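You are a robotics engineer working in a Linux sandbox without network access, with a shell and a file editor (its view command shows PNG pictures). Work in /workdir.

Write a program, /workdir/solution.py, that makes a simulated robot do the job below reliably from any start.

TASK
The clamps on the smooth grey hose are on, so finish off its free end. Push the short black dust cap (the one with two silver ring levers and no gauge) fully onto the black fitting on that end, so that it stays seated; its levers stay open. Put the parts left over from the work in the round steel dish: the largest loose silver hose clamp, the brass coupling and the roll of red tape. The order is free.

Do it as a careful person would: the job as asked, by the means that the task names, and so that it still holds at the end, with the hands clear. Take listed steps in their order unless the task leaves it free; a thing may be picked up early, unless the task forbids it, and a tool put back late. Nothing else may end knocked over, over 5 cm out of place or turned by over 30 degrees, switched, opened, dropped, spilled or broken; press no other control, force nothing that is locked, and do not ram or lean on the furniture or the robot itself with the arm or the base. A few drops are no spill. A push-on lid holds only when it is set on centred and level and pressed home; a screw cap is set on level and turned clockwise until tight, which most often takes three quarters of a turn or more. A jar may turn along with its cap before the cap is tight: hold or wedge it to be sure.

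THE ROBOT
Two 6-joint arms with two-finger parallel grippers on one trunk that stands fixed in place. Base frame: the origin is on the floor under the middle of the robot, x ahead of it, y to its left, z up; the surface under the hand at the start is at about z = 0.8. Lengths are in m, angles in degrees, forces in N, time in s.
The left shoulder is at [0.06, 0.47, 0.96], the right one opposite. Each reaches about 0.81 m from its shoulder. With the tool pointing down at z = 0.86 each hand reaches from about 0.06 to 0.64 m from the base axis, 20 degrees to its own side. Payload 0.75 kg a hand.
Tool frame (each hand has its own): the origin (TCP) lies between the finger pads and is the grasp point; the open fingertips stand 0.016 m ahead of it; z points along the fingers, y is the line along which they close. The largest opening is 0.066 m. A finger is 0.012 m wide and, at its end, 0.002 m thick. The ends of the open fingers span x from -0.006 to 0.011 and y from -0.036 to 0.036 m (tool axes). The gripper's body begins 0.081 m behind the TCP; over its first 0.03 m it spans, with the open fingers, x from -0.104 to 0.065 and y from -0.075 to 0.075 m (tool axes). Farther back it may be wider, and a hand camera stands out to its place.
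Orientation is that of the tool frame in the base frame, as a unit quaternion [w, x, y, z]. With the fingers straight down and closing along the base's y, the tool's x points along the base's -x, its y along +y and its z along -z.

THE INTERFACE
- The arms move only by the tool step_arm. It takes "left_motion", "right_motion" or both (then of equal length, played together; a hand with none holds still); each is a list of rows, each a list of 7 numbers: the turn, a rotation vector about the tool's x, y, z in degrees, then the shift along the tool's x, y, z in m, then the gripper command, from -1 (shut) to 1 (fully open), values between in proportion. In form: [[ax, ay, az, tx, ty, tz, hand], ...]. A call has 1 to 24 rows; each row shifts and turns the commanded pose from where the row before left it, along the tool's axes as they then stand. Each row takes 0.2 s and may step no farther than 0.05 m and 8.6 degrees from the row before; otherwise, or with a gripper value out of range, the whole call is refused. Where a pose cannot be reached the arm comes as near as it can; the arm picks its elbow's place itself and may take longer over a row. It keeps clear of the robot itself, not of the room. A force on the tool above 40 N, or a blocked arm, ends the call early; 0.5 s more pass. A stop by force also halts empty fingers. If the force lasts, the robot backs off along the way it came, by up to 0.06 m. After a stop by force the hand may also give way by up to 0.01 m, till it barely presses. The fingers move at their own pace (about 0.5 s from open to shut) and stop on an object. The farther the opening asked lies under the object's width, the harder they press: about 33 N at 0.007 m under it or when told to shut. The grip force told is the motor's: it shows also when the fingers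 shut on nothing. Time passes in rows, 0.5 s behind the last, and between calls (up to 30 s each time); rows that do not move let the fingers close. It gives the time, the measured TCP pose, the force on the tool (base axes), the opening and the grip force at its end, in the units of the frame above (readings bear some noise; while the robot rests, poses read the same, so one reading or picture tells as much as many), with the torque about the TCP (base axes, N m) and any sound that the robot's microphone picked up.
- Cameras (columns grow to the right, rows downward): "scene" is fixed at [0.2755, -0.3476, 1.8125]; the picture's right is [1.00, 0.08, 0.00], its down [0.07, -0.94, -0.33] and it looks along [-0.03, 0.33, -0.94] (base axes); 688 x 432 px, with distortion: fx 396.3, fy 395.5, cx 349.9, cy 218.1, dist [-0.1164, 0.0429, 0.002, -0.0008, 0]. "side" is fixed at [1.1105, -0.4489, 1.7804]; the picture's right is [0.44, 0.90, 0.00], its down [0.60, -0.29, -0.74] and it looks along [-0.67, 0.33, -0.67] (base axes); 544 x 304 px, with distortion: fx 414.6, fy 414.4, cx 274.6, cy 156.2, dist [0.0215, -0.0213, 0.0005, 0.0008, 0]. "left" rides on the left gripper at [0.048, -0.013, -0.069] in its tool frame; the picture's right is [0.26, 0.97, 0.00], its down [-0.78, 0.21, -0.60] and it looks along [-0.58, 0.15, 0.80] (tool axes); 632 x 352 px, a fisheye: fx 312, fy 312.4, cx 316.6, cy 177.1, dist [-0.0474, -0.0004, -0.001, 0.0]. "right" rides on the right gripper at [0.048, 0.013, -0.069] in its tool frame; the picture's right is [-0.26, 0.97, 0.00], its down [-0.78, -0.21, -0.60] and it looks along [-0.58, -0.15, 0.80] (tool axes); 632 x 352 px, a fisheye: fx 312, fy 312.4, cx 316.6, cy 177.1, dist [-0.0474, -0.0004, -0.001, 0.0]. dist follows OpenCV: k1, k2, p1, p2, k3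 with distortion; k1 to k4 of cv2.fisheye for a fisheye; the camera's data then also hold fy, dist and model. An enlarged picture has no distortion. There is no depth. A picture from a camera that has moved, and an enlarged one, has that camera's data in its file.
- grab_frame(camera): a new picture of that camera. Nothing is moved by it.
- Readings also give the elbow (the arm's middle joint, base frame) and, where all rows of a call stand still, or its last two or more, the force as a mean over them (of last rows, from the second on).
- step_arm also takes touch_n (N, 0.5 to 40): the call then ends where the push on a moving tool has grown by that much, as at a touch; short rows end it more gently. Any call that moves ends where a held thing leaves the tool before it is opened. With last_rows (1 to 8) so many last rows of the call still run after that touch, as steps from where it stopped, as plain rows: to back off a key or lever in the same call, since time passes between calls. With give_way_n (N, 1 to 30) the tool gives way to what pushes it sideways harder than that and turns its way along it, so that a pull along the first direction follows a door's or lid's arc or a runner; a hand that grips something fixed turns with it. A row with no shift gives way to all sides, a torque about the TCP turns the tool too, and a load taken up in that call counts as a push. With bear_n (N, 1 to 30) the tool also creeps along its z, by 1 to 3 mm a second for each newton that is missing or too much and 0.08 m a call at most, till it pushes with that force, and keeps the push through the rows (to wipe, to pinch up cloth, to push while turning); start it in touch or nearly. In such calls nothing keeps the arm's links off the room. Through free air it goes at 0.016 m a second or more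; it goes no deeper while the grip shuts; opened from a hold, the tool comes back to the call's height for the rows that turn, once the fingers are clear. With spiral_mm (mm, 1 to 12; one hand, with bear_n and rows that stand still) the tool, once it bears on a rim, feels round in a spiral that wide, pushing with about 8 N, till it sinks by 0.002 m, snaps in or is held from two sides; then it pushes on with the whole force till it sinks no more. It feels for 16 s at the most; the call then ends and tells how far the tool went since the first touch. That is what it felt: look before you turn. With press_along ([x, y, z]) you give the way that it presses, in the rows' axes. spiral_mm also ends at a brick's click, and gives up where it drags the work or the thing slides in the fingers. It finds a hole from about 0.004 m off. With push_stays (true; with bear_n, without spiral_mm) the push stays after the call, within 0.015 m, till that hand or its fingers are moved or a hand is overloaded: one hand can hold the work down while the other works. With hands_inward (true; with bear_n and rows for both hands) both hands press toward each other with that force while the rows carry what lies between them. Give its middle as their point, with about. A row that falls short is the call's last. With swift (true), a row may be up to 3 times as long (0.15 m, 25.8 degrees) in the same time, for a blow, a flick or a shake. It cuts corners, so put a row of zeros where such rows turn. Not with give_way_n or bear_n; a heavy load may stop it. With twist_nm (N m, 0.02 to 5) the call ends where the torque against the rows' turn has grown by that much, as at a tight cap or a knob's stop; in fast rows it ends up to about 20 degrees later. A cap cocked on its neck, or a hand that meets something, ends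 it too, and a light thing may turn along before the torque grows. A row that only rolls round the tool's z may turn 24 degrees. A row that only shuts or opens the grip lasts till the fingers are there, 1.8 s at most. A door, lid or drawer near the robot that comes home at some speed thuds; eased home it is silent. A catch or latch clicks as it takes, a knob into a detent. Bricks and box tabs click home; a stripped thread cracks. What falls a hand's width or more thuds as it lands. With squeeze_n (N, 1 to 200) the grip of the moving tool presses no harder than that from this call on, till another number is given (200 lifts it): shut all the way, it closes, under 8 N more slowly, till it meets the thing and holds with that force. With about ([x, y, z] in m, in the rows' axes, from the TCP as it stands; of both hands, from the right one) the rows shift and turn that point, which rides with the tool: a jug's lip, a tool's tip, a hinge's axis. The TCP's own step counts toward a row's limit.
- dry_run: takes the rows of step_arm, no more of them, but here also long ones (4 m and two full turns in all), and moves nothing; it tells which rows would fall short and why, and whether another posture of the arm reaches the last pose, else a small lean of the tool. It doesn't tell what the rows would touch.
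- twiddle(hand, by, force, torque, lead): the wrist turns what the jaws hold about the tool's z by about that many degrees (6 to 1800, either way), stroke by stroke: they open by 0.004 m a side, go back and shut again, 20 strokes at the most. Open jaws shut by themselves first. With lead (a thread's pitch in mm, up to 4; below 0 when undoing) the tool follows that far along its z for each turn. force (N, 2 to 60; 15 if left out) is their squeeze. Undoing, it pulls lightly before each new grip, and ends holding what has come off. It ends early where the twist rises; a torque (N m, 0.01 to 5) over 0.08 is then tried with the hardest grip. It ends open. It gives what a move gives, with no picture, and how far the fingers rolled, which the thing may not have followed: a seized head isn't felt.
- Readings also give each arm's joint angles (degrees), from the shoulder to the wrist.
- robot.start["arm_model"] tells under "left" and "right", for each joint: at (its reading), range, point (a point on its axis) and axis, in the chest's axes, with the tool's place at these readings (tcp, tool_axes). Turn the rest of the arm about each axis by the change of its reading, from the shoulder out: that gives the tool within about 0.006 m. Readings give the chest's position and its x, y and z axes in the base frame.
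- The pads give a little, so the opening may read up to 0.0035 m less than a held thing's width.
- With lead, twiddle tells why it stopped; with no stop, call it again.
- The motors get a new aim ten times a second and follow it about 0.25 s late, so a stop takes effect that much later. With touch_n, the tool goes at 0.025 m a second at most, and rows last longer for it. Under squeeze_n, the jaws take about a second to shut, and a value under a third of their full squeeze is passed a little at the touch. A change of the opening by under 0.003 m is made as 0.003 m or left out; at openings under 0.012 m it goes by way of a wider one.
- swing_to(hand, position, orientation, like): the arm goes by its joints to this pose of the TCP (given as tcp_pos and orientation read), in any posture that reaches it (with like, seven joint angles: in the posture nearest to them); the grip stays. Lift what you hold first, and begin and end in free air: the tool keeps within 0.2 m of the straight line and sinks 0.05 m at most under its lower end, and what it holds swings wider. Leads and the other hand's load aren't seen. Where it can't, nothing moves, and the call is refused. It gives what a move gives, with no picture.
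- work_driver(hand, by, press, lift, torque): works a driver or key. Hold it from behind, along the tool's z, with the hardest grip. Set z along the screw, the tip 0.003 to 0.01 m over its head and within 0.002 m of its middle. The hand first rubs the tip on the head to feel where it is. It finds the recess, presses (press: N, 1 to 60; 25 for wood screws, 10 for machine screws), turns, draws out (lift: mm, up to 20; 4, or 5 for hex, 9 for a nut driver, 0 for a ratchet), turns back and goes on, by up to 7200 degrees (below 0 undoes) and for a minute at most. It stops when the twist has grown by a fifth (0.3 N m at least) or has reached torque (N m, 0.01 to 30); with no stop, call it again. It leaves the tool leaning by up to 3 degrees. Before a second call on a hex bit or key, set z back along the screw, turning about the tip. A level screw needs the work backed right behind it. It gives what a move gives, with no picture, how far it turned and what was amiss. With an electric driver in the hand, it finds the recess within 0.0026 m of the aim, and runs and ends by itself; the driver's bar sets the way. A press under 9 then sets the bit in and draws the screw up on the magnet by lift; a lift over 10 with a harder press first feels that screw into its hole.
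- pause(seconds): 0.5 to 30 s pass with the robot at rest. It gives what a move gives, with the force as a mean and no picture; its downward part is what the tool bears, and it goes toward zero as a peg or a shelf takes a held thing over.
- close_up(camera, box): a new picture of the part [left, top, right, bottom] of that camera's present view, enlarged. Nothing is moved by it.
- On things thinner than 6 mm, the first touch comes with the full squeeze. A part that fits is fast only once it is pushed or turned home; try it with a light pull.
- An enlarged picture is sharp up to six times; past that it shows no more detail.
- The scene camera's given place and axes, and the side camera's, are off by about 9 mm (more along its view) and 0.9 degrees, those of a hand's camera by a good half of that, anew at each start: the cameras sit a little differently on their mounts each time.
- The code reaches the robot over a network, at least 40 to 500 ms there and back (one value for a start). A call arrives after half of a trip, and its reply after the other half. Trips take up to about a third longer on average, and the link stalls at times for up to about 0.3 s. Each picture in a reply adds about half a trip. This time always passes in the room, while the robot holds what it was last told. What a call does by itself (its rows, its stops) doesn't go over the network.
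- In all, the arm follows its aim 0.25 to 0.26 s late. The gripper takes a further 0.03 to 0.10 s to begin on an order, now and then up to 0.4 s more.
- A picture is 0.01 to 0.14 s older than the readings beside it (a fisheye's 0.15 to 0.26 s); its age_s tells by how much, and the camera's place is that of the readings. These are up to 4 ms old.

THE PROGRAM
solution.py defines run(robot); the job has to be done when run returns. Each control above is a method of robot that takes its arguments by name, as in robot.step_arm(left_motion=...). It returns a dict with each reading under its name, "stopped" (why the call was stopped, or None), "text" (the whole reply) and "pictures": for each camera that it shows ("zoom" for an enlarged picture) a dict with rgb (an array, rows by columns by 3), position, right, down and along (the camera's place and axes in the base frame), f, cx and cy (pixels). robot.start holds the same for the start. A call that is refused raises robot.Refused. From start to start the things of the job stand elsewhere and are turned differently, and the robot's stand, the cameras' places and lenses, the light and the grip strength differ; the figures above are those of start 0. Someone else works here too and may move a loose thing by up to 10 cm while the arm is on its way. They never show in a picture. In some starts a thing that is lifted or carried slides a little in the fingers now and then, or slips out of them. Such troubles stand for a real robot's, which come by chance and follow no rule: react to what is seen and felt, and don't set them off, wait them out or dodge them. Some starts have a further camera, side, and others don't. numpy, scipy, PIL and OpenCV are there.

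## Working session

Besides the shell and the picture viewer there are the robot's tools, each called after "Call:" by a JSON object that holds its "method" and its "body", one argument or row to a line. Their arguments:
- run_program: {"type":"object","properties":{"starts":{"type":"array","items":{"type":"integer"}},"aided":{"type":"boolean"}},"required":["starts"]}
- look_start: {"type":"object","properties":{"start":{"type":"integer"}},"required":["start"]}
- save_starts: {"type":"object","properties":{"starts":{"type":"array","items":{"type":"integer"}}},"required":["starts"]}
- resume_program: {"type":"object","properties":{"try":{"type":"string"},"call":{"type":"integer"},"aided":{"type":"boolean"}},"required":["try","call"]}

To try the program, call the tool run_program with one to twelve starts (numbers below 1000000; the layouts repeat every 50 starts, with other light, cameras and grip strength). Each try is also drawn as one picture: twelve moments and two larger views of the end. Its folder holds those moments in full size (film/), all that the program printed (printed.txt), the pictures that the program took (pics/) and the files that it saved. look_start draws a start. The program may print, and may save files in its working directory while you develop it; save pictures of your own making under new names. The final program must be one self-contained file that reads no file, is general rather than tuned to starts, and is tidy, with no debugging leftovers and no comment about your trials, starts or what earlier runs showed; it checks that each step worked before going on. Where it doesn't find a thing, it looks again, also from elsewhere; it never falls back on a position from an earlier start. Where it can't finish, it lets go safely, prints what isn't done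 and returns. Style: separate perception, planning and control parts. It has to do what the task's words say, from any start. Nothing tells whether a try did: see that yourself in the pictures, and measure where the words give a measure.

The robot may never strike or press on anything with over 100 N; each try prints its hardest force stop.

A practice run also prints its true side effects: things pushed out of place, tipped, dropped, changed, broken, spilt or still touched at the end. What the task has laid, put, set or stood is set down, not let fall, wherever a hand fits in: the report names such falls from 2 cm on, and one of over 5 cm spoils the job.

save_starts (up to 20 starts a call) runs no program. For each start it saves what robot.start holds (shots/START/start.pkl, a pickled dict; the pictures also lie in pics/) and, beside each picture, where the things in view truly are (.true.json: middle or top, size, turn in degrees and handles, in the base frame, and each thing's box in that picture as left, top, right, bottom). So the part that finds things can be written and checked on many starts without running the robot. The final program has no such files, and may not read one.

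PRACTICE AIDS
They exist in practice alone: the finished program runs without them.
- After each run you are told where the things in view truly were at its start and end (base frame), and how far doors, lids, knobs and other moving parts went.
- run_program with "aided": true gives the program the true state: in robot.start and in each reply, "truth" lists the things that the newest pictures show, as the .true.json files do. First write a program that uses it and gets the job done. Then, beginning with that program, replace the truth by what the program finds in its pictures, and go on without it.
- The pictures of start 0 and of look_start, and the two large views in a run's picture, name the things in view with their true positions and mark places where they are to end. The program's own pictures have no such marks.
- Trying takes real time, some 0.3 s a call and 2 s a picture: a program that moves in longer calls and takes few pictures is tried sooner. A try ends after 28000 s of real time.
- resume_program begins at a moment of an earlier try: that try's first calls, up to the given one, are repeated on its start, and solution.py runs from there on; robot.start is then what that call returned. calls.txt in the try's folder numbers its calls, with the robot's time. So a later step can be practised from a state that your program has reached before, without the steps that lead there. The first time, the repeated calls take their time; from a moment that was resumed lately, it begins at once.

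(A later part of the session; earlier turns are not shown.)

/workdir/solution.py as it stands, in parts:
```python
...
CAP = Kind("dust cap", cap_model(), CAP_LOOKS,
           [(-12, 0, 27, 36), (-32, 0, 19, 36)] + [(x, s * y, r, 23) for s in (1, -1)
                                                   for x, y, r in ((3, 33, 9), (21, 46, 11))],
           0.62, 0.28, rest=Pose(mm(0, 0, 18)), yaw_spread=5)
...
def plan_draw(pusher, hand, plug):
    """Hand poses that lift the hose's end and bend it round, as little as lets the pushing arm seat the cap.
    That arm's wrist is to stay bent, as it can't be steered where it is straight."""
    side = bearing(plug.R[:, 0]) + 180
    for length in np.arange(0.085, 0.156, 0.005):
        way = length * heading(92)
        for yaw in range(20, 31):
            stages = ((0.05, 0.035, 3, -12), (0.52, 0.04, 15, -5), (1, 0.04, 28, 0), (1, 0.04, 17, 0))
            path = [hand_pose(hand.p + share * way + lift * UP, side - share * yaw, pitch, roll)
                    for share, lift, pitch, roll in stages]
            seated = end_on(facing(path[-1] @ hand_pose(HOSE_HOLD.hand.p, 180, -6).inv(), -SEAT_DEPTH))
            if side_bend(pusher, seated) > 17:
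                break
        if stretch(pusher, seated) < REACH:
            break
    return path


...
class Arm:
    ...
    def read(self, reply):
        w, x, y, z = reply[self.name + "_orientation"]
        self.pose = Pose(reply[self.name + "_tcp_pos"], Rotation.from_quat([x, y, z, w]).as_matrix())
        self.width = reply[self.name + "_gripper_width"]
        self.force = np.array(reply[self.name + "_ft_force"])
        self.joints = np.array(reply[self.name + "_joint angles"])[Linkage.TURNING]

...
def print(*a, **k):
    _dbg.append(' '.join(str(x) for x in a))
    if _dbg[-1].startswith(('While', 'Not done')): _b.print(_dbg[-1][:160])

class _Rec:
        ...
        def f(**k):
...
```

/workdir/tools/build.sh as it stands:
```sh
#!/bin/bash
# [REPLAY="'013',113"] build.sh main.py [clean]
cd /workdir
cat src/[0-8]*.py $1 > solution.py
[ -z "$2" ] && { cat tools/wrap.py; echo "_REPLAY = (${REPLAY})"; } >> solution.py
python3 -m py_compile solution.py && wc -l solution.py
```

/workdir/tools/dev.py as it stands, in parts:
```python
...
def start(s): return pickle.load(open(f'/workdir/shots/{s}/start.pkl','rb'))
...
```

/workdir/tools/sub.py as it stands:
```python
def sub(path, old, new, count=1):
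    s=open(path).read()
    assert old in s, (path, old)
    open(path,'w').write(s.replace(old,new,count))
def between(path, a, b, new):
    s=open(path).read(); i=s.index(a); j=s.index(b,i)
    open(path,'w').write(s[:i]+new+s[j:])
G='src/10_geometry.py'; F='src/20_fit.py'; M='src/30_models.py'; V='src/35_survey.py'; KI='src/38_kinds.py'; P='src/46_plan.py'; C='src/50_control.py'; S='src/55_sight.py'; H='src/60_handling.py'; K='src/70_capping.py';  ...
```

```bash
cd /workdir; python3 - <<'EOF'
exec(open('tools/sub.py').read())
sub(P, "for yaw in range(20, 31):", "for yaw in range(18, 31):")
sub(P, "seated) > 17:", "seated) > 15:")
EOF
cat > tools/fault.py <<'EOF'

def _drop(rig, arm):
    print('FAULT drop', arm.name)
    rig.robot.step_arm(**{arm.name + '_motion': [[0] * 6 + [1]] * 5 + [[0] * 6 + [-1]] * 4})
_count = {}
def _fault(cls, name, when):
    old = getattr(cls, name)
    def new(self, *a, **k):
        r = old(self, *a, **k)
        key = tuple(np.round(self.rig.robot.start['left_tcp_pos'][:2], 3))
        which = _FAULTS[min(_FAULTS, key=lambda f: np.hypot(f[0] - key[0], f[1] - key[1]))]
        _count[name] = _count.get(name, 0) + 1
        arm = None if _count.get('done') else when(self, which, _count[name], *a)
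        if arm: _count['done'] = 1; _drop(self.rig, arm)
        return r
    setattr(cls, name, new)
_fault(Handler, 'take', lambda s, w, n, arm, kind, hold: w == 0 and kind is CAP and arm)
_fault(Capper, 'hand_over', lambda s, w, n: w == 1 and s.left)
_fault(Capper, 'carry_hose', lambda s, w, n, g: w == 2 and n == 3 and s.right)
_fault(Capper, 'advance', lambda s, w, n, *a: w == 3 and n == 2 and s.left)
EOF
python3 - <<'EOF' > /tmp/faults.py
import pickle
print('_FAULTS =',{tuple(round(v,3) for v in pickle.load(open('/workdir/shots/%d/start.pkl'%s,'rb'))['left_tcp_pos'][:2]):f for s,f in ((3,0),(13,1),(16,2),(15,3),(22,0),(18,1))})
EOF
cat /tmp/faults.py; tools/build.sh src/90_main.py; cat tools/fault.py /tmp/faults.py >> solution.py; python3 -m py_compile solution.py
```

```text
_FAULTS = {(0.344, 0.088): 0, (0.274, 0.096): 1, (0.265, 0.118): 2, (0.314, 0.165): 3, (0.395, 0.237): 0, (0.319, 0.154): 1}
2009 solution.py
```

```bash
cd /workdir; ls; cat tools/build.sh; cat tools/fault.py; cat /tmp/faults.py; wc -l src/*.py solution.py
```

```text
__pycache__
exp
pics
runs
shots
solution.py
src
start0
tools
v
#!/bin/bash
# [REPLAY="'013',113"] build.sh main.py [clean]
cd /workdir
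cat src/[0-8]*.py $1 > solution.py
[ -z "$2" ] && { cat tools/wrap.py; echo "_REPLAY = (${REPLAY})"; } >> solution.py
python3 -m py_compile solution.py && wc -l solution.py

def _drop(rig, arm):
    print('FAULT drop', arm.name)
    rig.robot.step_arm(**{arm.name + '_motion': [[0] * 6 + [1]] * 5 + [[0] * 6 + [-1]] * 4})
_count = {}
def _fault(cls, name, when):
    old = getattr(cls, name)
    def new(self, *a, **k):
        r = old(self, *a, **k)
        key = tuple(np.round(self.rig.robot.start['left_tcp_pos'][:2], 3))
        which = _FAULTS[min(_FAULTS, key=lambda f: np.hypot(f[0] - key[0], f[1] - key[1]))]
        _count[name] = _count.get(name, 0) + 1
        arm = None if _count.get('done') else when(self, which, _count[name], *a)
        if arm: _count['done'] = 1; _drop(self.rig, arm)
        return r
    setattr(cls, name, new)
_fault(Handler, 'take', lambda s, w, n, arm, kind, hold: w == 0 and kind is CAP and arm)
_fault(Capper, 'hand_over', lambda s, w, n: w == 1 and s.left)
_fault(Capper, 'carry_hose', lambda s, w, n, g: w == 2 and n == 3 and s.right)
_fault(Capper, 'advance', lambda s, w, n, *a: w == 3 and n == 2 and s.left)
_FAULTS = {(0.344, 0.088): 0, (0.274, 0.096): 1, (0.265, 0.118): 2, (0.314, 0.165): 3, (0.395, 0.237): 0, (0.319, 0.154): 1}
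   174 src/10_geometry.py
   303 src/20_fit.py
    75 src/30_models.py
   161 src/35_survey.py
    36 src/38_kinds.py
    47 src/45_linkage.py
   274 src/46_plan.py
   211 src/50_control.py
   102 src/55_sight.py
   190 src/60_handling.py
   238 src/70_capping.py
    77 src/90_main.py
  2030 solution.py
  3918 total
```

```bash
cd /workdir; cat src/50_control.py src/55_sight.py src/60_handling.py
```

```text
# ---------------------------------------------------------------------------
# Control: the arms and cameras
# ---------------------------------------------------------------------------

FULL_OPENING = 0.066


class Mishap(Exception):
    """A step did not work out."""


@dataclass
class Load:
    """What a hand holds: its pose in the tool frame, its width, and the hand poses that it was brought by."""

    kind: Kind
    held: Pose
    width: float
    trail: list


class Arm:
    """What is known of one arm: its readings, the pose that it was last told, its load and where its camera sits."""

    def __init__(self, name, start):
        self.name = name
        self.side = 1 if name == "left" else -1
        chest = Pose(start["chest position"], np.transpose(start["chest axes"]))
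        self.linkage = Linkage(start["arm_model"][name], chest)
        self.shoulder = chest((0.06, 0.47 * self.side, 0))
        self.opening, self.load = FULL_OPENING, None
        self.read(start)
        self.aim = self.pose
        self.mount = self.pose.inv() @ View(start["pictures"][name]).pose
        self.mount_error = Pose()

    def read(self, reply):
        w, x, y, z = reply[self.name + "_orientation"]
        self.pose = Pose(reply[self.name + "_tcp_pos"], Rotation.from_quat([x, y, z, w]).as_matrix())
        self.width = reply[self.name + "_gripper_width"]
        self.force = np.array(reply[self.name + "_ft_force"])
        self.joints = np.array(reply[self.name + "_joint angles"])[Linkage.TURNING]

    def strain(self):
        return self.linkage.strain(self.joints, self.pose, self.aim)

    def has(self, kind):
        return self.load is not None and self.load.kind is kind

    def carried(self):
        return self.pose @ self.load.held

    def fingers(self):
        return [(part, self.pose) for part in fingers_model(self.width)]

    def row(self, a, b):
        step = (a.inv() @ b).vector()
        return [*np.degrees(step[3:]).tolist(), *step[:3].tolist(), 2 * self.opening / FULL_OPENING - 1]


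def shares(start, goal, pace):
    """Even shares of a way, in steps of at most the pace and of what a row may turn."""
    distance, angle = start.gap_to(goal)
    count = max(1, int(np.ceil(max(distance / pace, angle / 8.0))))
    return np.arange(1, count + 1) / count


def eased(start, goal):
    """A few small steps to the goal, and a rest there."""
    count = max(3, len(shares(start, goal, 0.015)))
    return [start.toward(goal, (i + 1) / count) for i in range(count)] + [goal] * 2


class Rig:
    """The robot's arms, cameras and microphone, in the base frame."""

    def __init__(self, robot):
        self.robot = robot
        self.left, self.right = Arm("left", robot.start), Arm("right", robot.start)
        self.arms = {"left": self.left, "right": self.right}
        self.sounds = []

    def other(self, arm):
        return self.left if arm is self.right else self.right

    def ask(self, control, **arguments):
        try:
            reply = getattr(self.robot, control)(**arguments)
        except self.robot.Refused as refusal:
            raise Mishap(f"{control} was refused: {refusal}") from refusal
        self.sounds += re.findall("[a-z]+", str(reply.get("heard", "")))
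        if "left_tcp_pos" in reply:
            for arm in self.arms.values():
                arm.read(reply)
        return reply

    def play(self, paths):
        """Plays a list of poses for each of the arms given; tells why the robot stopped, if it did."""
        count = max(len(path) for path in paths.values())
        for first in range(0, count, 24):
            legs = {arm: [arm.aim] + (path + path[-1:] * count)[first:min(first + 24, count)]
                    for arm, path in paths.items()}
            reply = self.ask("step_arm", **{arm.name + "_motion": [arm.row(a, b) for a, b in zip(leg, leg[1:])]
                                            for arm, leg in legs.items()})
            short = {name: int(row) for name, row in re.findall(r"(\w+) hand out of reach\D*(\d+)", reply["text"])}
            for arm, leg in legs.items():
                arm.aim = leg[min([len(leg) - 1, *short.values()])]
            for arm in self.arms.values():
                if reply["stopped"] or arm.name in short:
                    arm.aim = arm.pose
            self.check_loads()
            if reply["stopped"] or short:
                return reply["stopped"]
        return None

    def check_loads(self):
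        for arm in self.arms.values():
            if arm.load and arm.width < 0.5 * arm.load.width:
                name, arm.load = arm.load.kind.name, None
                raise Mishap(f"the {name} slipped out of the {arm.name} hand")

    def follow(self, paths):
        """Plays paths that nothing should stop."""
        stopped = self.play(paths)
        if stopped:
            raise Mishap(stopped)

    def move(self, arm, *goals, pace=0.035):
        starts = (arm.aim, *goals)
        self.follow({arm: [a.toward(b, share) for a, b in zip(starts, goals) for share in shares(a, b, pace)]})

    def travel(self, goals):
        """Takes arms through free air to their goals, minding which way the wrists turn."""
        paths = {}
        for arm, goal in goals.items():
            marks = [swing(arm, arm.aim, goal, share) for share in (0, 0.5, 1)]
            count = 2 * max(len(shares(a, b, 0.035)) for a, b in zip(marks, marks[1:])) + 1
            paths[arm] = [swing(arm, arm.aim, goal, (i + 1) / count) for i in range(count)]
        self.follow(paths)
        for arm, goal in goals.items():
            if arm.pose.gap_to(arm.aim)[0] > 0.03:
                arm.aim = arm.pose
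                self.move(arm, goal)

    def lead(self, arm, goal, within=0.002, tries=5):
        """Leads the soft arm on, by what it still lacks, until it reads the goal."""
        before = 0.0
        for attempt in range(tries):
            distance, angle = arm.pose.gap_to(goal)
            resting_on_something = attempt and arm.aim.p[2] < arm.pose.p[2] - 0.012
            if (distance < within and angle < 1.5) or resting_on_something:
                return
            closing_in = distance < min(0.005, 0.8 * before)
            step, before = arm.pose.toward(goal, 0.7 if closing_in else 1.0), distance
            aim = Pose(arm.aim.p + step.p - arm.pose.p, step.R @ arm.pose.R.T @ arm.aim.R)
            ahead, turned = goal.gap_to(aim)
            self.move(arm, goal.toward(aim, min(1.0, 0.035 / (ahead + 1e-9), 8 / (turned + 1e-9))), pace=0.012)

    def unwind(self, arm):
        """Swings a wrist that has gone over into its other posture back, to the same pose."""
        base, shoulder, elbow, roll, bend, spin = arm.joints.tolist()
        if abs(roll) > 120:
            x, y, z, w = Rotation.from_matrix(arm.aim.R).as_quat().tolist()
            self.ask("swing_to", hand=arm.name, position=arm.aim.p.tolist(), orientation=[w, x, y, z],
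                     like=[base, shoulder, 0.0, elbow, wrap(roll + 180), -bend, wrap(spin + 180)])

    def set_opening(self, arm, opening):
        if opening != arm.opening:
            arm.opening = float(opening)
            self.follow({arm: [arm.aim] * 3})

    def shut(self, arm, widths):
        """Shuts the fingers; tells whether they hold one of these widths, and opens them again where not."""
        before, arm.opening = arm.opening, 0.0
        holding = not self.play({arm: [arm.aim] * 3}) and widths[0] < arm.width < widths[1]
        if not holding:
            self.set_opening(arm, before)
        return holding

    def corrected(self, view, camera):
        """Corrects a view's pose for how a hand's camera really sits."""
        if camera in self.arms:
            arm = self.arms[camera]
            view.pose = arm.pose @ arm.mount_error.inv() @ arm.pose.inv() @ view.pose
        return view

    def lens(self, camera):
        """The camera's whole view as it stands now, without a new picture."""
        view = View(self.robot.start["pictures"][camera])
        if camera in self.arms:
            view.pose = self.arms[camera].pose @ self.arms[camera].mount
        return self.corrected(view, camera)

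    def fixed_cameras(self):
        return [camera for camera in ("scene", "side") if camera in self.robot.start["pictures"]]

    def picture(self, camera):
        return self.corrected(View(self.ask("grab_frame", camera=camera)["pictures"][camera]), camera)

    def close_up(self, camera, points):
        """An enlargement of the square round these points, moved to lie within the camera's picture."""
        lens = self.lens(camera)
        size = np.array([lens.width, lens.height])
        pixels = np.clip(lens.project(points), 0, size)
        low, high = pixels.min(0), pixels.max(0)
        half = int(np.clip((high - low).max() / 2, 30, size.min() // 2))
        u, v = np.clip(np.round((low + high) / 2), half, size - half).astype(int).tolist()
        reply = self.ask("close_up", camera=camera, box=[u - half, v - half, u + half, v + half])
        return self.corrected(View(reply["pictures"]["zoom"]), camera)


# ---------------------------------------------------------------------------
# Control: looking, and keeping track of where things lie
# ---------------------------------------------------------------------------

class Sight:
    """Takes pictures and keeps the last seen pose of each thing on the bench."""

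    TILES = [((0.16, y, BENCH), (0.68, y + 0.46, BENCH)) for y in (-0.46, -0.21, 0.04)]

    def __init__(self, rig):
        self.rig = rig
        self.places = {}

    def calibrate(self, arm):
        """Finds how the hand's camera sits, by the fingers in its picture."""
        view = self.rig.picture(arm.name)
        seen, score = EdgeFitter(fingers_model(arm.width), view, arm.pose, (4, 3, 4.5, 0.5, 0.5, 0.5)).solve(8)
        if score > 0.2:
            arm.mount_error = arm.mount_error @ arm.pose.inv() @ seen

    def possible(self, kind, points):
        """Whether the thing, still to be dealt with, may be at these points."""
        left, right = (apart(points, arm.shoulder) for arm in (self.rig.left, self.rig.right))
        if kind is FITTING:
            return right < 0.58
        outside = apart(points, self.places[DISH].p) > 0.07 if kind is not DISH and DISH in self.places else True
        return (np.minimum(left, right) < 0.7) & outside

    def search(self, tops, kinds):
        """Enters the best match of each kind in these top views; gives the kinds not found."""
        for kind in kinds:
            pose, score = max((top.find(kind.looks, partial(self.possible, kind)) for top in tops), key=lambda f: f[1])
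            self.places.pop(kind, None)
            if score >= kind.least_match:
                self.places[kind] = pose @ kind.rest
        return [kind for kind in kinds if kind not in self.places]

    def survey(self, camera, kinds):
        """Searches the whole bench with a fixed camera."""
        tops = [TopView(self.rig.close_up(camera, list(product(*zip(low, high)))), low, high)
                for low, high in self.TILES]
        return self.search(tops, kinds)

    def top_view(self, arm, middle, radius):
        hidden = [(pose @ part.pose)(part.corners) for part, pose in arm.fingers()
                  if isinstance(part, Prism) and part.weight]
        return TopView(self.rig.picture(arm.name), middle - radius, middle + radius, hidden)

    def spot(self, arm, kind):
        """Finds a thing with a hand's camera near where it was last seen, and its neighbours with it."""
        last = self.places[kind]
        top = self.top_view(arm, last.p, 0.22)

        def near(other, radius):
            pose, score = top.find(other.looks, lambda points: self.possible(other, points)
                                   & (apart(points, self.places[other].p) < radius))
            return pose @ other.rest if score >= other.least_match else None

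        found = near(kind, 0.15)
        if found is None:
            raise Mishap(f"the {kind.name} is not where it was seen")
        shift = (found.p - last.p) * (1, 1, 0) * (apart(found.p, last.p) < 0.045)
        for other in (CAP, *LEFTOVERS):
            if other is not kind and other in self.places and apart(self.places[other].p, found.p) < 0.2:
                self.places[other] = near(other, 0.12) or self.places[other].shifted(shift)
        self.places[kind] = found

    def match(self, arm, kind, parts, guess, spreads, others, least):
        """The pose of a model near a guess, from an enlarged picture."""
        others = arm.fingers() + [(part, pose) for other, pose in others for part in other.parts]
        for widening in (1, 2):
            spreads = widening * np.array(spreads, float)
            points = guess(Outline(parts, guess, self.rig.lens(arm.name), others).points)[::5]
            if len(points) < 5:
                break
            margin = ball(np.zeros(3), (4 + 1.5 * spreads[:3].max()) * MM)
            view = self.rig.close_up(arm.name, np.concatenate(points[:, None] + margin))
            pose, score = kind.fitter(parts, view, guess, spreads, others).solve()
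            if score >= least:
                return pose
        raise Mishap(f"the {arm.name} hand lost sight of the {kind.name}")

    def fit(self, arm, kind, guess, spreads, others=()):
        return self.match(arm, kind, kind.parts, guess, spreads, others, kind.least_fit)

    def fit_held(self, arm, holder, guess, spreads, others=()):
        """The pose of the other hand's load, fitted together with that hand's fingers."""
        kind = holder.load.kind
        parts = kind.parts + placed(fingers_model(holder.width), holder.load.held.inv())
        return self.match(arm, kind, parts, guess, spreads, others, 0.7 * kind.least_fit)

    def refit_load(self, arm, spreads, others=()):
        """Looks how the load has slid and turned in the fingers; the spreads are in the tool's axes."""
        load = arm.load
        moved = self.match(arm, load.kind, placed(load.kind.parts, load.held), arm.pose, spreads, others,
                           load.kind.least_fit)
        load.held = arm.pose.inv() @ moved @ load.held

    def obstacles(self, but):
        return footprints({kind: pose for kind, pose in self.places.items() if kind is not but})


# ---------------------------------------------------------------------------
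# Control: taking things and setting them down
# ---------------------------------------------------------------------------

CARRY_HEIGHT = BENCH + 0.115


class Handler:
    """Finds loose things, takes them off the bench and sets them down."""

    # Height over the hold, the spreads of the look before (mm, degrees), and how near the hand has to come.
    STAGES = ((0.03, 8, 4, 0.004), (0.01, 3, 2, 0.003), (0.0, 3, 2, 0.002))

    def __init__(self, rig, sight):
        self.rig, self.sight = rig, sight
        self.contents = {}
        self.vacated = []

    def rise(self, arm):
        """Draws the hand back along its fingers, and up to where it may travel."""
        if arm.pose.p[2] < CARRY_HEIGHT - 0.02:
            clear = backed(arm.aim, 0.045)
            high = clear.shifted(max(CARRY_HEIGHT - clear.p[2], 0) * UP)
            self.rig.move(arm, within_reach(arm, clear), within_reach(arm, high), pace=0.018)

    def park(self, *arms):
        away = [arm for arm in arms if arm.aim.gap_to(parked(arm))[0] > 0.03]
        for arm in away:
            self.rise(arm)
        if away:
            self.rig.travel({arm: parked(arm) for arm in away})

    def look_round(self, wanted, optional=()):
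        """Surveys the bench; what is wanted and not seen is looked for again from elsewhere."""
        rig, sight = self.rig, self.sight
        self.park(*(arm for arm in rig.arms.values() if not arm.has(CAP)))
        missing = [kind for kind in KINDS if kind in (*wanted, *optional) and not rig.left.has(kind)]
        for camera in rig.fixed_cameras():
            missing = [kind for kind in sight.survey(camera, missing) if kind in wanted] if missing else []
        for arm, y in product(rig.arms.values(), (0.28, 0.08)):
            if missing and not arm.load:
                middle = np.array([0.4, y * arm.side, BENCH])
                rig.set_opening(arm, FULL_OPENING)
                rig.travel({arm: lookout(arm, middle, 0.09, 0.26)})
                missing = sight.search([sight.top_view(arm, middle, 0.3)], missing)
                self.park(arm)

    def inspect(self, arm, kind):
        """Goes and looks where exactly a thing lies."""
        if kind not in self.sight.places:
            raise Mishap(f"the {kind.name} was not found")
        self.rise(arm)
        self.rig.set_opening(arm, FULL_OPENING)
        point = self.sight.places[kind].p
        # The hose ends beside a wall, so the hand keeps back from there.
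        goal = lookout(arm, point + mm(0, 10, 0), 0.12) if kind is FITTING else lookout(arm, point)
        self.rig.travel({arm: goal})
        self.sight.spot(arm, kind)

    def ease_off(self, arm):
        """Lifts the hand a little where its fingers press on the bench."""
        for _ in range(4):
            if arm.force[2] > 12:
                self.rig.move(arm, arm.aim.shifted(0.004 * UP))

    def close_on(self, arm, kind, hold):
        """Comes down on a thing in stages, looking at each, and shuts the fingers on it."""
        pose = self.sight.places[kind]
        for attempt in range(3):
            for height, spread, tilt, within in self.STAGES:
                pose = self.sight.fit(arm, kind, pose, (spread,) * 3 + (tilt, tilt, kind.yaw_spread * tilt / 4))
                goal = backed(pose @ hold.hand, height or 0.0007 * attempt)
                self.rig.lead(arm, goal, within, 4 if height else 12)
            self.ease_off(arm)
            if arm.pose.gap_to(goal)[0] < 0.004 * (1 + attempt) and self.rig.shut(arm, hold.widths):
                break
        else:
            raise Mishap(f"the {arm.name} hand missed the {kind.name}")
        held = arm.pose.inv() @ pose
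        arm.load = Load(kind, held.shifted((0, -held(hold.hand.p)[1], 0)), arm.width, [arm.pose])

    def take(self, arm, kind, hold):
        self.rig.set_opening(arm, hold.opening)
        self.rig.travel({arm: within_reach(arm, backed(self.sight.places[kind] @ hold.hand, 0.065))})
        self.close_on(arm, kind, hold)
        self.vacated.append(kind.cylinders(self.sight.places.pop(kind)))
        self.rise(arm)

    def let_go(self, arm, wider):
        width, arm.load = arm.load.width, None
        self.rig.set_opening(arm, min(width + wider, FULL_OPENING))

    def lower(self, arm, goal):
        """Lowers the load until it rests; tells whether that is at the goal."""
        self.rig.travel({arm: within_reach(arm, goal.shifted(0.065 * UP))})
        for height in (0.03, 0.012, 0.0):
            self.rig.lead(arm, goal.shifted(height * UP), 0.0025, 3)
            if arm.pose.p[2] > goal.p[2] + height + 0.008:
                return False
        return True

    def leave(self, arm, wider):
        """Lets the load go and draws back; gives the pose that it was left in."""
        pose = arm.carried()
        self.let_go(arm, wider)
        self.rise(arm)
        return pose

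    def put_on_bench(self, arm, goal):
        kind = arm.load.kind
        if not self.lower(arm, goal):
            raise Mishap(f"something is under the {kind.name}")
        pose = self.leave(arm, 0.014)
        self.sight.places[kind] = frame(np.r_[pose.p[:2], BENCH], pose.R[:, 0] * (1, 1, 0)) @ kind.rest

    def put_back(self, arm):
        """Sets the load down where it was taken."""
        self.rise(arm)
        self.lower(arm, arm.load.trail[0])
        self.leave(arm, 0.014)

    def relay(self, giver, taker, kind, wanted):
        """Sets a thing where the taker can get a wanted hold on it; tells whether there is a way to."""
        sight = self.sight
        bench = np.concatenate([sight.obstacles(but=FITTING), *self.vacated])
        plan = plan_relay(giver, taker, kind, sight.places[kind], wanted, bench, sight.obstacles(but=kind))
        if plan:
            hold, there = plan
            self.take(giver, kind, hold)
            self.put_on_bench(giver, (there @ giver.load.held.inv()).shifted(-0.002 * UP))
        return bool(plan)

    def fetch(self, arm, kind, wanted):
        """Gets a thing into this hand by a wanted hold; where it lies badly for that, it is first set elsewhere."""
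        rig, sight = self.rig, self.sight
        if kind not in sight.places:
            raise Mishap(f"the {kind.name} was not found")
        worker = plan_worker(arm, rig.other(arm), kind, sight.places[kind], wanted, sight.obstacles(but=kind))
        for _ in range(4):
            self.park(rig.other(worker))
            self.inspect(worker, kind)
            holds = plan_holds(arm, wanted, sight.places[kind], sight.obstacles(but=kind))
            if holds and worker is arm:
                return self.take(arm, kind, holds[0])
            worker = arm if self.relay(worker, arm, kind, wanted) else rig.other(worker)
        raise Mishap(f"the {kind.name} is out of reach")

    def find_dish(self, arm):
        """Goes to the dish and looks where that stands now."""
        sight = self.sight
        for _ in range(3):
            if DISH in sight.places:
                self.rig.travel({arm: lookout(arm, sight.places[DISH].p, 0.025, 0.14)})
                load = [(arm.load.kind, arm.carried())] if arm.load else []
                with suppress(Mishap):
                    sight.places[DISH] = sight.fit(arm, DISH, sight.places[DISH], (18, 18, 6, 2, 2, 1), others=load)
                    return sight.places[DISH]
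            self.look_round([DISH])
        raise Mishap("the dish was not found")

    def look_in_dish(self, kinds):
        """Looks whether and where these leftovers lie in the dish."""
        arm = self.rig.left
        self.rig.set_opening(arm, FULL_OPENING)
        middle = self.find_dish(arm).p * (1, 1, 0)
        for kind in kinds:
            spread = 6 if kind in self.contents else 20
            guess = self.contents.pop(kind, Pose((0, 0, BENCH + DISH_FLOOR))).shifted(middle)
            others = [(other, pose.shifted(middle)) for other, pose in self.contents.items()]
            with suppress(Mishap):
                pose = self.sight.fit(arm, kind, guess, (spread, spread, 3, 3, 3, 2 * spread), others=others)
                if apart(pose.p, middle) < 0.06:
                    self.contents[kind] = pose.shifted(-middle)

    def stow(self, kind):
        """Puts a leftover in the dish."""
        arm = self.rig.left
        if kind in self.sight.places:
            self.fetch(arm, kind, HOLDS[kind])
            dish = self.find_dish(arm)
            goal = plan_drop(arm, arm.load, dish, self.contents)
            if goal is None:
                raise Mishap("the dish is out of reach")
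            self.lower(arm, goal)
            self.contents[kind] = self.leave(arm, 0.012).shifted(-dish.p * (1, 1, 0))
        self.look_in_dish([kind])
        if kind not in self.contents:
            raise Mishap(f"the {kind.name} is not seen in the dish")
```

```bash
cd /workdir; cat src/70_capping.py src/90_main.py
```

```text
# ---------------------------------------------------------------------------
# Control: pushing the cap onto the hose's fitting
# ---------------------------------------------------------------------------

class Capper:
    """The right hand lifts the hose's end and watches; the left pushes the cap onto it."""

    APPROACH_GAPS = mm(28, 21, 15, 10, 6, 3)
    ENTRY_GAPS = mm(-1, -5, -11, -16, -21)
    FORCE_STEPS = (6, 5, 4, 3, 3, 3, 3, 4, 5, 5)
    FORCE_LIMIT = 34
    HOSE_SLIP = (2.5, 2, 2.5, 8, 10, 6)

    def __init__(self, rig, sight, handler):
        self.rig, self.sight, self.handler = rig, sight, handler
        self.left, self.right = rig.left, rig.right
        self.link = Pose()
        self.slack = {}
        self.seen_on = False

    def snapped(self):
        """Whether the cap was heard to snap home, and not to pop off since."""
        return [sound for sound in self.rig.sounds if sound in ("snap", "pop")][-1:] == ["snap"]

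    def done(self):
        return self.seen_on and self.snapped()

    def hand_over(self):
        """Takes the cap up with the right hand and passes it, closed end first, to the left."""
        rig, sight, left, right = self.rig, self.sight, self.left, self.right
        self.handler.fetch(right, CAP, HANDOVER_HOLDS)
        goal = MEETING @ right.load.held.inv()
        rig.travel({right: goal.turned(turn(MEETING.R[:, 0], np.degrees(np.arcsin(goal.R[2, 1]))), MEETING.p)})
        sight.refit_load(right, (3, 2, 3, 4, 8, 4))
        cap = right.carried()
        upright, flat = laying_flat(left, end_on(cap))
        rig.set_opening(left, FULL_OPENING)
        rig.travel({left: upright})
        rig.move(left, flat, backed(end_on(cap), 0.09))
        for back, spread, tilt in ((0.045, 10, 5), (0.015, 4, 3), (0.0, 3, 2)):
            cap = sight.fit_held(left, right, cap, (spread,) * 3 + (tilt,) * 3)
            rig.lead(left, backed(end_on(cap), back))
        if not rig.shut(left, CAP_WIDTHS):
            raise Mishap("the left hand missed the cap")
        left.load = Load(CAP, left.pose.inv() @ cap, left.width, right.load.trail)
        self.handler.let_go(right, 0.022)
        rig.move(right, backed(right.pose, 0.10), pace=0.015)
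        rig.move(left, backed(left.aim, 0.12))

    def take_hose(self):
        self.handler.inspect(self.right, FITTING)
        hand = self.sight.places[FITTING] @ HOSE_HOLD.hand
        self.rig.set_opening(self.right, HOSE_HOLD.opening)
        self.rig.travel({self.right: within_reach(self.right, hand.shifted(mm(-60, 40, 110)))})
        self.rig.move(self.right, within_reach(self.right, hand.shifted(mm(-10, 15, 60))))
        self.handler.close_on(self.right, FITTING, HOSE_HOLD)
        self.sight.refit_load(self.right, self.HOSE_SLIP)

    def carry_hose(self, goal):
        self.right.load.trail.append(goal)
        self.rig.lead(self.right, goal, 0.005)
        self.sight.refit_load(self.right, self.HOSE_SLIP)

    def draw_hose(self):
        right = self.right
        for goal in plan_draw(self.left, right.pose, right.carried()):
            self.carry_hose(goal)
        lift = plan_lift(right.carried())
        if lift > 0.005:
            self.carry_hose(right.load.trail[-1].shifted(lift * UP))

    def measure(self, spread=3, refit=False):
        """The plug's and the cap's poses as the right hand's camera has them, and the cap's mouth from the tip."""
        left, right = self.left, self.right
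        cap = self.sight.fit_held(right, left, self.link @ left.carried(), (spread,) * 3 + (1 + spread / 2.5,) * 3,
                                  [(FITTING, right.carried())])
        self.link = cap @ left.carried().inv()
        if refit:
            self.sight.refit_load(right, (1, 1, 1, 2, 2, 2), [(CAP, cap)])
        return right.carried(), cap, right.carried().inv()(cap.p)

    def advance(self, gap, plug, cap, mouth):
        """Moves the cap on to this gap, steering it onto the plug's axis while it is still off the plug."""
        steering = 0.9 * (mouth[0] > -0.003)
        shift = plug.R @ ((gap, 0, 0) - mouth * (1, steering, steering))
        goal, back = self.left.aim, self.link.R.T
        if gap >= 0.015:
            goal = goal.turned(back @ turn_onto(cap.R[:, 0], -plug.R[:, 0]) @ back.T, self.left.carried().p)
        self.rig.follow({self.left: eased(self.left.aim, goal.shifted(back @ shift))})

    def insert(self):
        """Brings the cap over the plug in one run forward, as the joints stick where they turn back."""
        left, plug = self.left, self.right.carried()
        self.sight.refit_load(left, (2, 2, 2, 3, 5, 3))
        self.rig.move(left, self.link.inv() @ facing(plug, 0.075) @ left.load.held.inv())
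        self.rig.lead(left, self.link.inv() @ facing(plug, 0.042) @ left.load.held.inv(), 0.004, 2)
        plug, cap, mouth = self.measure(10)
        for step, gap in enumerate(self.APPROACH_GAPS):
            self.advance(gap, plug, cap, mouth)
            plug, cap, mouth = self.measure(refit=step == 2)
        for _ in range(3):
            if np.hypot(*mouth[1:]) > 0.0012 and mouth[0] > 0.001:
                self.advance(mouth[0] - 0.0007, plug, cap, mouth)
                plug, cap, mouth = self.measure()
        if np.hypot(*mouth[1:]) > 0.004:
            return False
        for gap in self.ENTRY_GAPS:
            if mouth[0] > -0.014:
                self.slack = {arm: arm.strain() for arm in (left, self.right)}
            self.advance(gap, plug, cap, mouth)
            plug, cap, mouth = self.measure(refit=gap in self.ENTRY_GAPS[1::2])
            if mouth[0] > gap + 0.008:
                break
        return mouth[0] < -0.014

    def bear(self, forces, giving=0.0):
        """Strains both arms so that cap and plug bear on each other along their axis; tells of a stop."""
        paths = {}
        for arm, middle, share, aside in ((self.left, (-0.85, 0.1), (1, 1, 1, 0.5, 0.5, 0.5), 0.0),
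                                          (self.right, (-1.4, -0.3), (1, 0.4, 0.7, 1, 1, 1), giving)):
            part, strain = arm.carried(), self.slack[arm] * (1, 0, 0, 1, 0.3, 1)
            strain[1:3] = middle
            force = forces[arm] * part.R[:, 0] + aside
            strain += arm.linkage.strain_for(arm.joints, force, part.p - arm.pose.p) * share
            paths[arm] = eased(arm.aim, arm.linkage.strained(arm.joints, arm.pose, strain))
        return self.rig.play(paths)

    def rock(self):
        """Rocks the cap a little each way, which frees it where it binds on the plug."""
        aim = self.left.aim
        cap = aim @ self.left.load.held
        axis = cap.R[:, 0]
        for way in (0, 180, 90, 270):
            goal = aim.turned(turn(turn(axis, way) @ np.cross(UP, axis), 4), cap(mm(-9, 0, 0)))
            if self.rig.play({self.left: eased(aim, goal) + eased(goal, aim)[:-1]}) or self.snapped():
                return

    def press_home(self):
        """Bears harder until the cap snaps home; the right arm gives way to what pushes it sideways."""
        left, right = self.left, self.right
        forces, giving, plug = {left: 8.0, right: 8.0}, np.zeros(3), right.carried()
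        sideways = unit(np.cross(UP, plug.R[:, 0]))
        self.bear(forces)
        for step in self.FORCE_STEPS:
            if self.snapped() or plug.gap_to(right.carried())[0] > 0.04:
                break
            giving += 0.12 * (right.force @ sideways) * sideways
            for arm in forces:
                forces[arm] += np.clip(self.FORCE_LIMIT - np.linalg.norm(arm.force), 0, step)
            forces[left] = min(forces[left], forces[right] + 10)
            if self.bear(forces, giving):
                forces[right] -= 4
            elif max(forces.values()) > 16 and not self.snapped():
                self.rock()
        self.bear(dict.fromkeys(forces, 0.0))
        return self.snapped()

    def part_hands(self):
        """Takes the plug straight back from the left hand, which would sag if it moved first, and then that hand."""
        left, right = self.left, self.right
        if right.has(FITTING):
            self.rig.move(right, right.aim.shifted(-0.04 * right.carried().R[:, 0] + 0.012 * UP), pace=0.008)
        self.rig.move(left, backed(left.aim, 0.02).shifted(0.02 * UP), backed(left.aim, 0.12), pace=0.02)

    def lay_hose_back(self):
        right = self.right
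        rest, *trail = right.load.trail
        for goal in reversed(trail[:2]):
            self.rig.lead(right, goal, 0.005, 2)
        self.rig.lead(right, rest.shifted(0.001 * UP), 0.003, 4)
        self.handler.let_go(right, 0.022)
        self.leave_hose()

    def leave_hose(self):
        clear = backed(self.right.aim, 0.065)
        self.rig.move(self.right, within_reach(self.right, clear), pace=0.015)
        self.rig.move(self.right, within_reach(self.right, clear.shifted(mm(-80, 30, 50))))

    def draw_left_in(self, stand_up):
        """Brings the left hand back into its arm's plane, and if asked to, on to pointing down."""
        if lean(self.left.pose) > 45:
            upright, flat = laying_flat(self.left, self.left.pose)
            self.rig.move(self.left, flat)
            self.rig.unwind(self.left)
            self.rig.move(self.left, upright if stand_up else flat)

    def put_cap_down(self):
        """Lays the cap from the left hand on the bench, mouth first and as flat as the hand can go."""
        left = self.left
        self.draw_left_in(stand_up=True)
        spot = (left.load.trail[0].p + mm(0, 40, 0)) * (1, 1, 0) + (BENCH + 0.062) * UP
        self.handler.lower(left, hand_pose(spot, homeward(left, spot) - 90, 0, -45))
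        self.handler.leave(left, FULL_OPENING)

    def withdraw(self):
        """Gets the hands away from each other and from the hose, which is laid back; the left may keep the cap."""
        left, right = self.left, self.right
        if left.has(CAP) and self.snapped():
            self.handler.let_go(left, FULL_OPENING)
        if not left.load and lean(left.pose) > 45:
            self.rig.set_opening(left, FULL_OPENING)
        if lean(left.pose) > 45 and apart(left.pose.p, right.pose.p) < 0.16:
            self.part_hands()
        if right.has(FITTING):
            self.lay_hose_back()
        elif FITTING in self.sight.places and apart(right.pose.p, self.sight.places[FITTING].p) < 0.09:
            self.leave_hose()
        self.draw_left_in(stand_up=not left.load)

    def fit_cap(self):
        """Pushes the cap home on the hose's fitting."""
        left, right = self.left, self.right
        places = self.sight.places
        if self.snapped() and (CAP not in places or FITTING not in places or apart(places[CAP].p, places[FITTING].p) < 0.06):
            self.seen_on = True
            return
        self.rig.sounds.clear()
        if not left.has(CAP):
            self.hand_over()
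        self.take_hose()
        self.draw_hose()
        for _ in range(4):
            if self.insert() and self.press_home():
                break
            self.part_hands()
            self.carry_hose(right.load.trail[-1])
        else:
            raise Mishap("the cap did not go home")
        seat = right.carried().inv() @ self.link @ left.carried()
        self.handler.let_go(left, FULL_OPENING)
        self.part_hands()
        cap = self.sight.fit(right, CAP, right.carried() @ seat, (3, 3, 3, 3, 3, 3), others=[(FITTING, right.carried())])
        if right.carried().inv()(cap.p)[0] > 0.005 - SEAT_DEPTH or not self.snapped():
            raise Mishap("the cap did not stay on")
        self.seen_on = True
        self.withdraw()


# ---------------------------------------------------------------------------
# The job
# ---------------------------------------------------------------------------

class Job:
    """Runs the steps, tries again after a mishap and reports what is left undone."""

    PASSES, ATTEMPTS = 2, 3

    def __init__(self, robot):
        self.rig = Rig(robot)
        self.sight = Sight(self.rig)
        self.handler = Handler(self.rig, self.sight)
        self.capper = Capper(self.rig, self.sight, self.handler)

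    def undone(self):
        leftovers = [kind for kind in LEFTOVERS if kind not in self.handler.contents]
        return leftovers if self.capper.done() else leftovers + [CAP]

    def persist(self, step, *arguments):
        """Runs a step of tidying up, once more where it is stopped."""
        for _ in range(2):
            with suppress(Mishap):
                return step(*arguments)

    def empty_hands(self, keep_cap):
        left, right = self.rig.left, self.rig.right
        self.persist(self.capper.withdraw)
        for arm in (right, left):
            if arm is left and arm.has(CAP):
                if not keep_cap:
                    self.persist(self.capper.put_cap_down)
            elif arm.load:
                self.persist(self.handler.put_back, arm)

    def attempt(self, kind, look):
        """One try at a leftover or the cap; tells whether it worked."""
        try:
            if look:
                needed = [kind, FITTING] if kind is CAP else [kind]
                unknown = [fixture for fixture in (DISH, FITTING) if fixture not in self.sight.places]
                self.handler.look_round(needed + unknown, self.undone())
            if kind is CAP:
                self.capper.fit_cap()
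            else:
                self.handler.stow(kind)
            return True
        except Mishap as mishap:
            print(f"While dealing with the {kind.name}: {mishap}.")
            self.empty_hands(keep_cap=True)
            return False

    def do(self):
        for arm in self.rig.arms.values():
            self.persist(self.sight.calibrate, arm)
        look = True
        for _ in range(self.PASSES):
            for kind in self.undone():
                for _ in range(self.ATTEMPTS):
                    look = not self.attempt(kind, look or kind not in self.sight.places and not self.rig.left.load)
                    if not look:
                        break
            self.empty_hands(keep_cap=False)
            self.persist(self.handler.park, self.rig.right)
            self.persist(self.handler.look_in_dish, list(self.handler.contents))
            look = True
            if not self.undone():
                break
        self.persist(self.handler.park, self.rig.left, self.rig.right)
        for kind in self.undone():
            print("Not done: the", kind.name, "is not seated on the fitting." if kind is CAP else "is not seen in the dish.")


def run(robot):
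    Job(robot).do()
```

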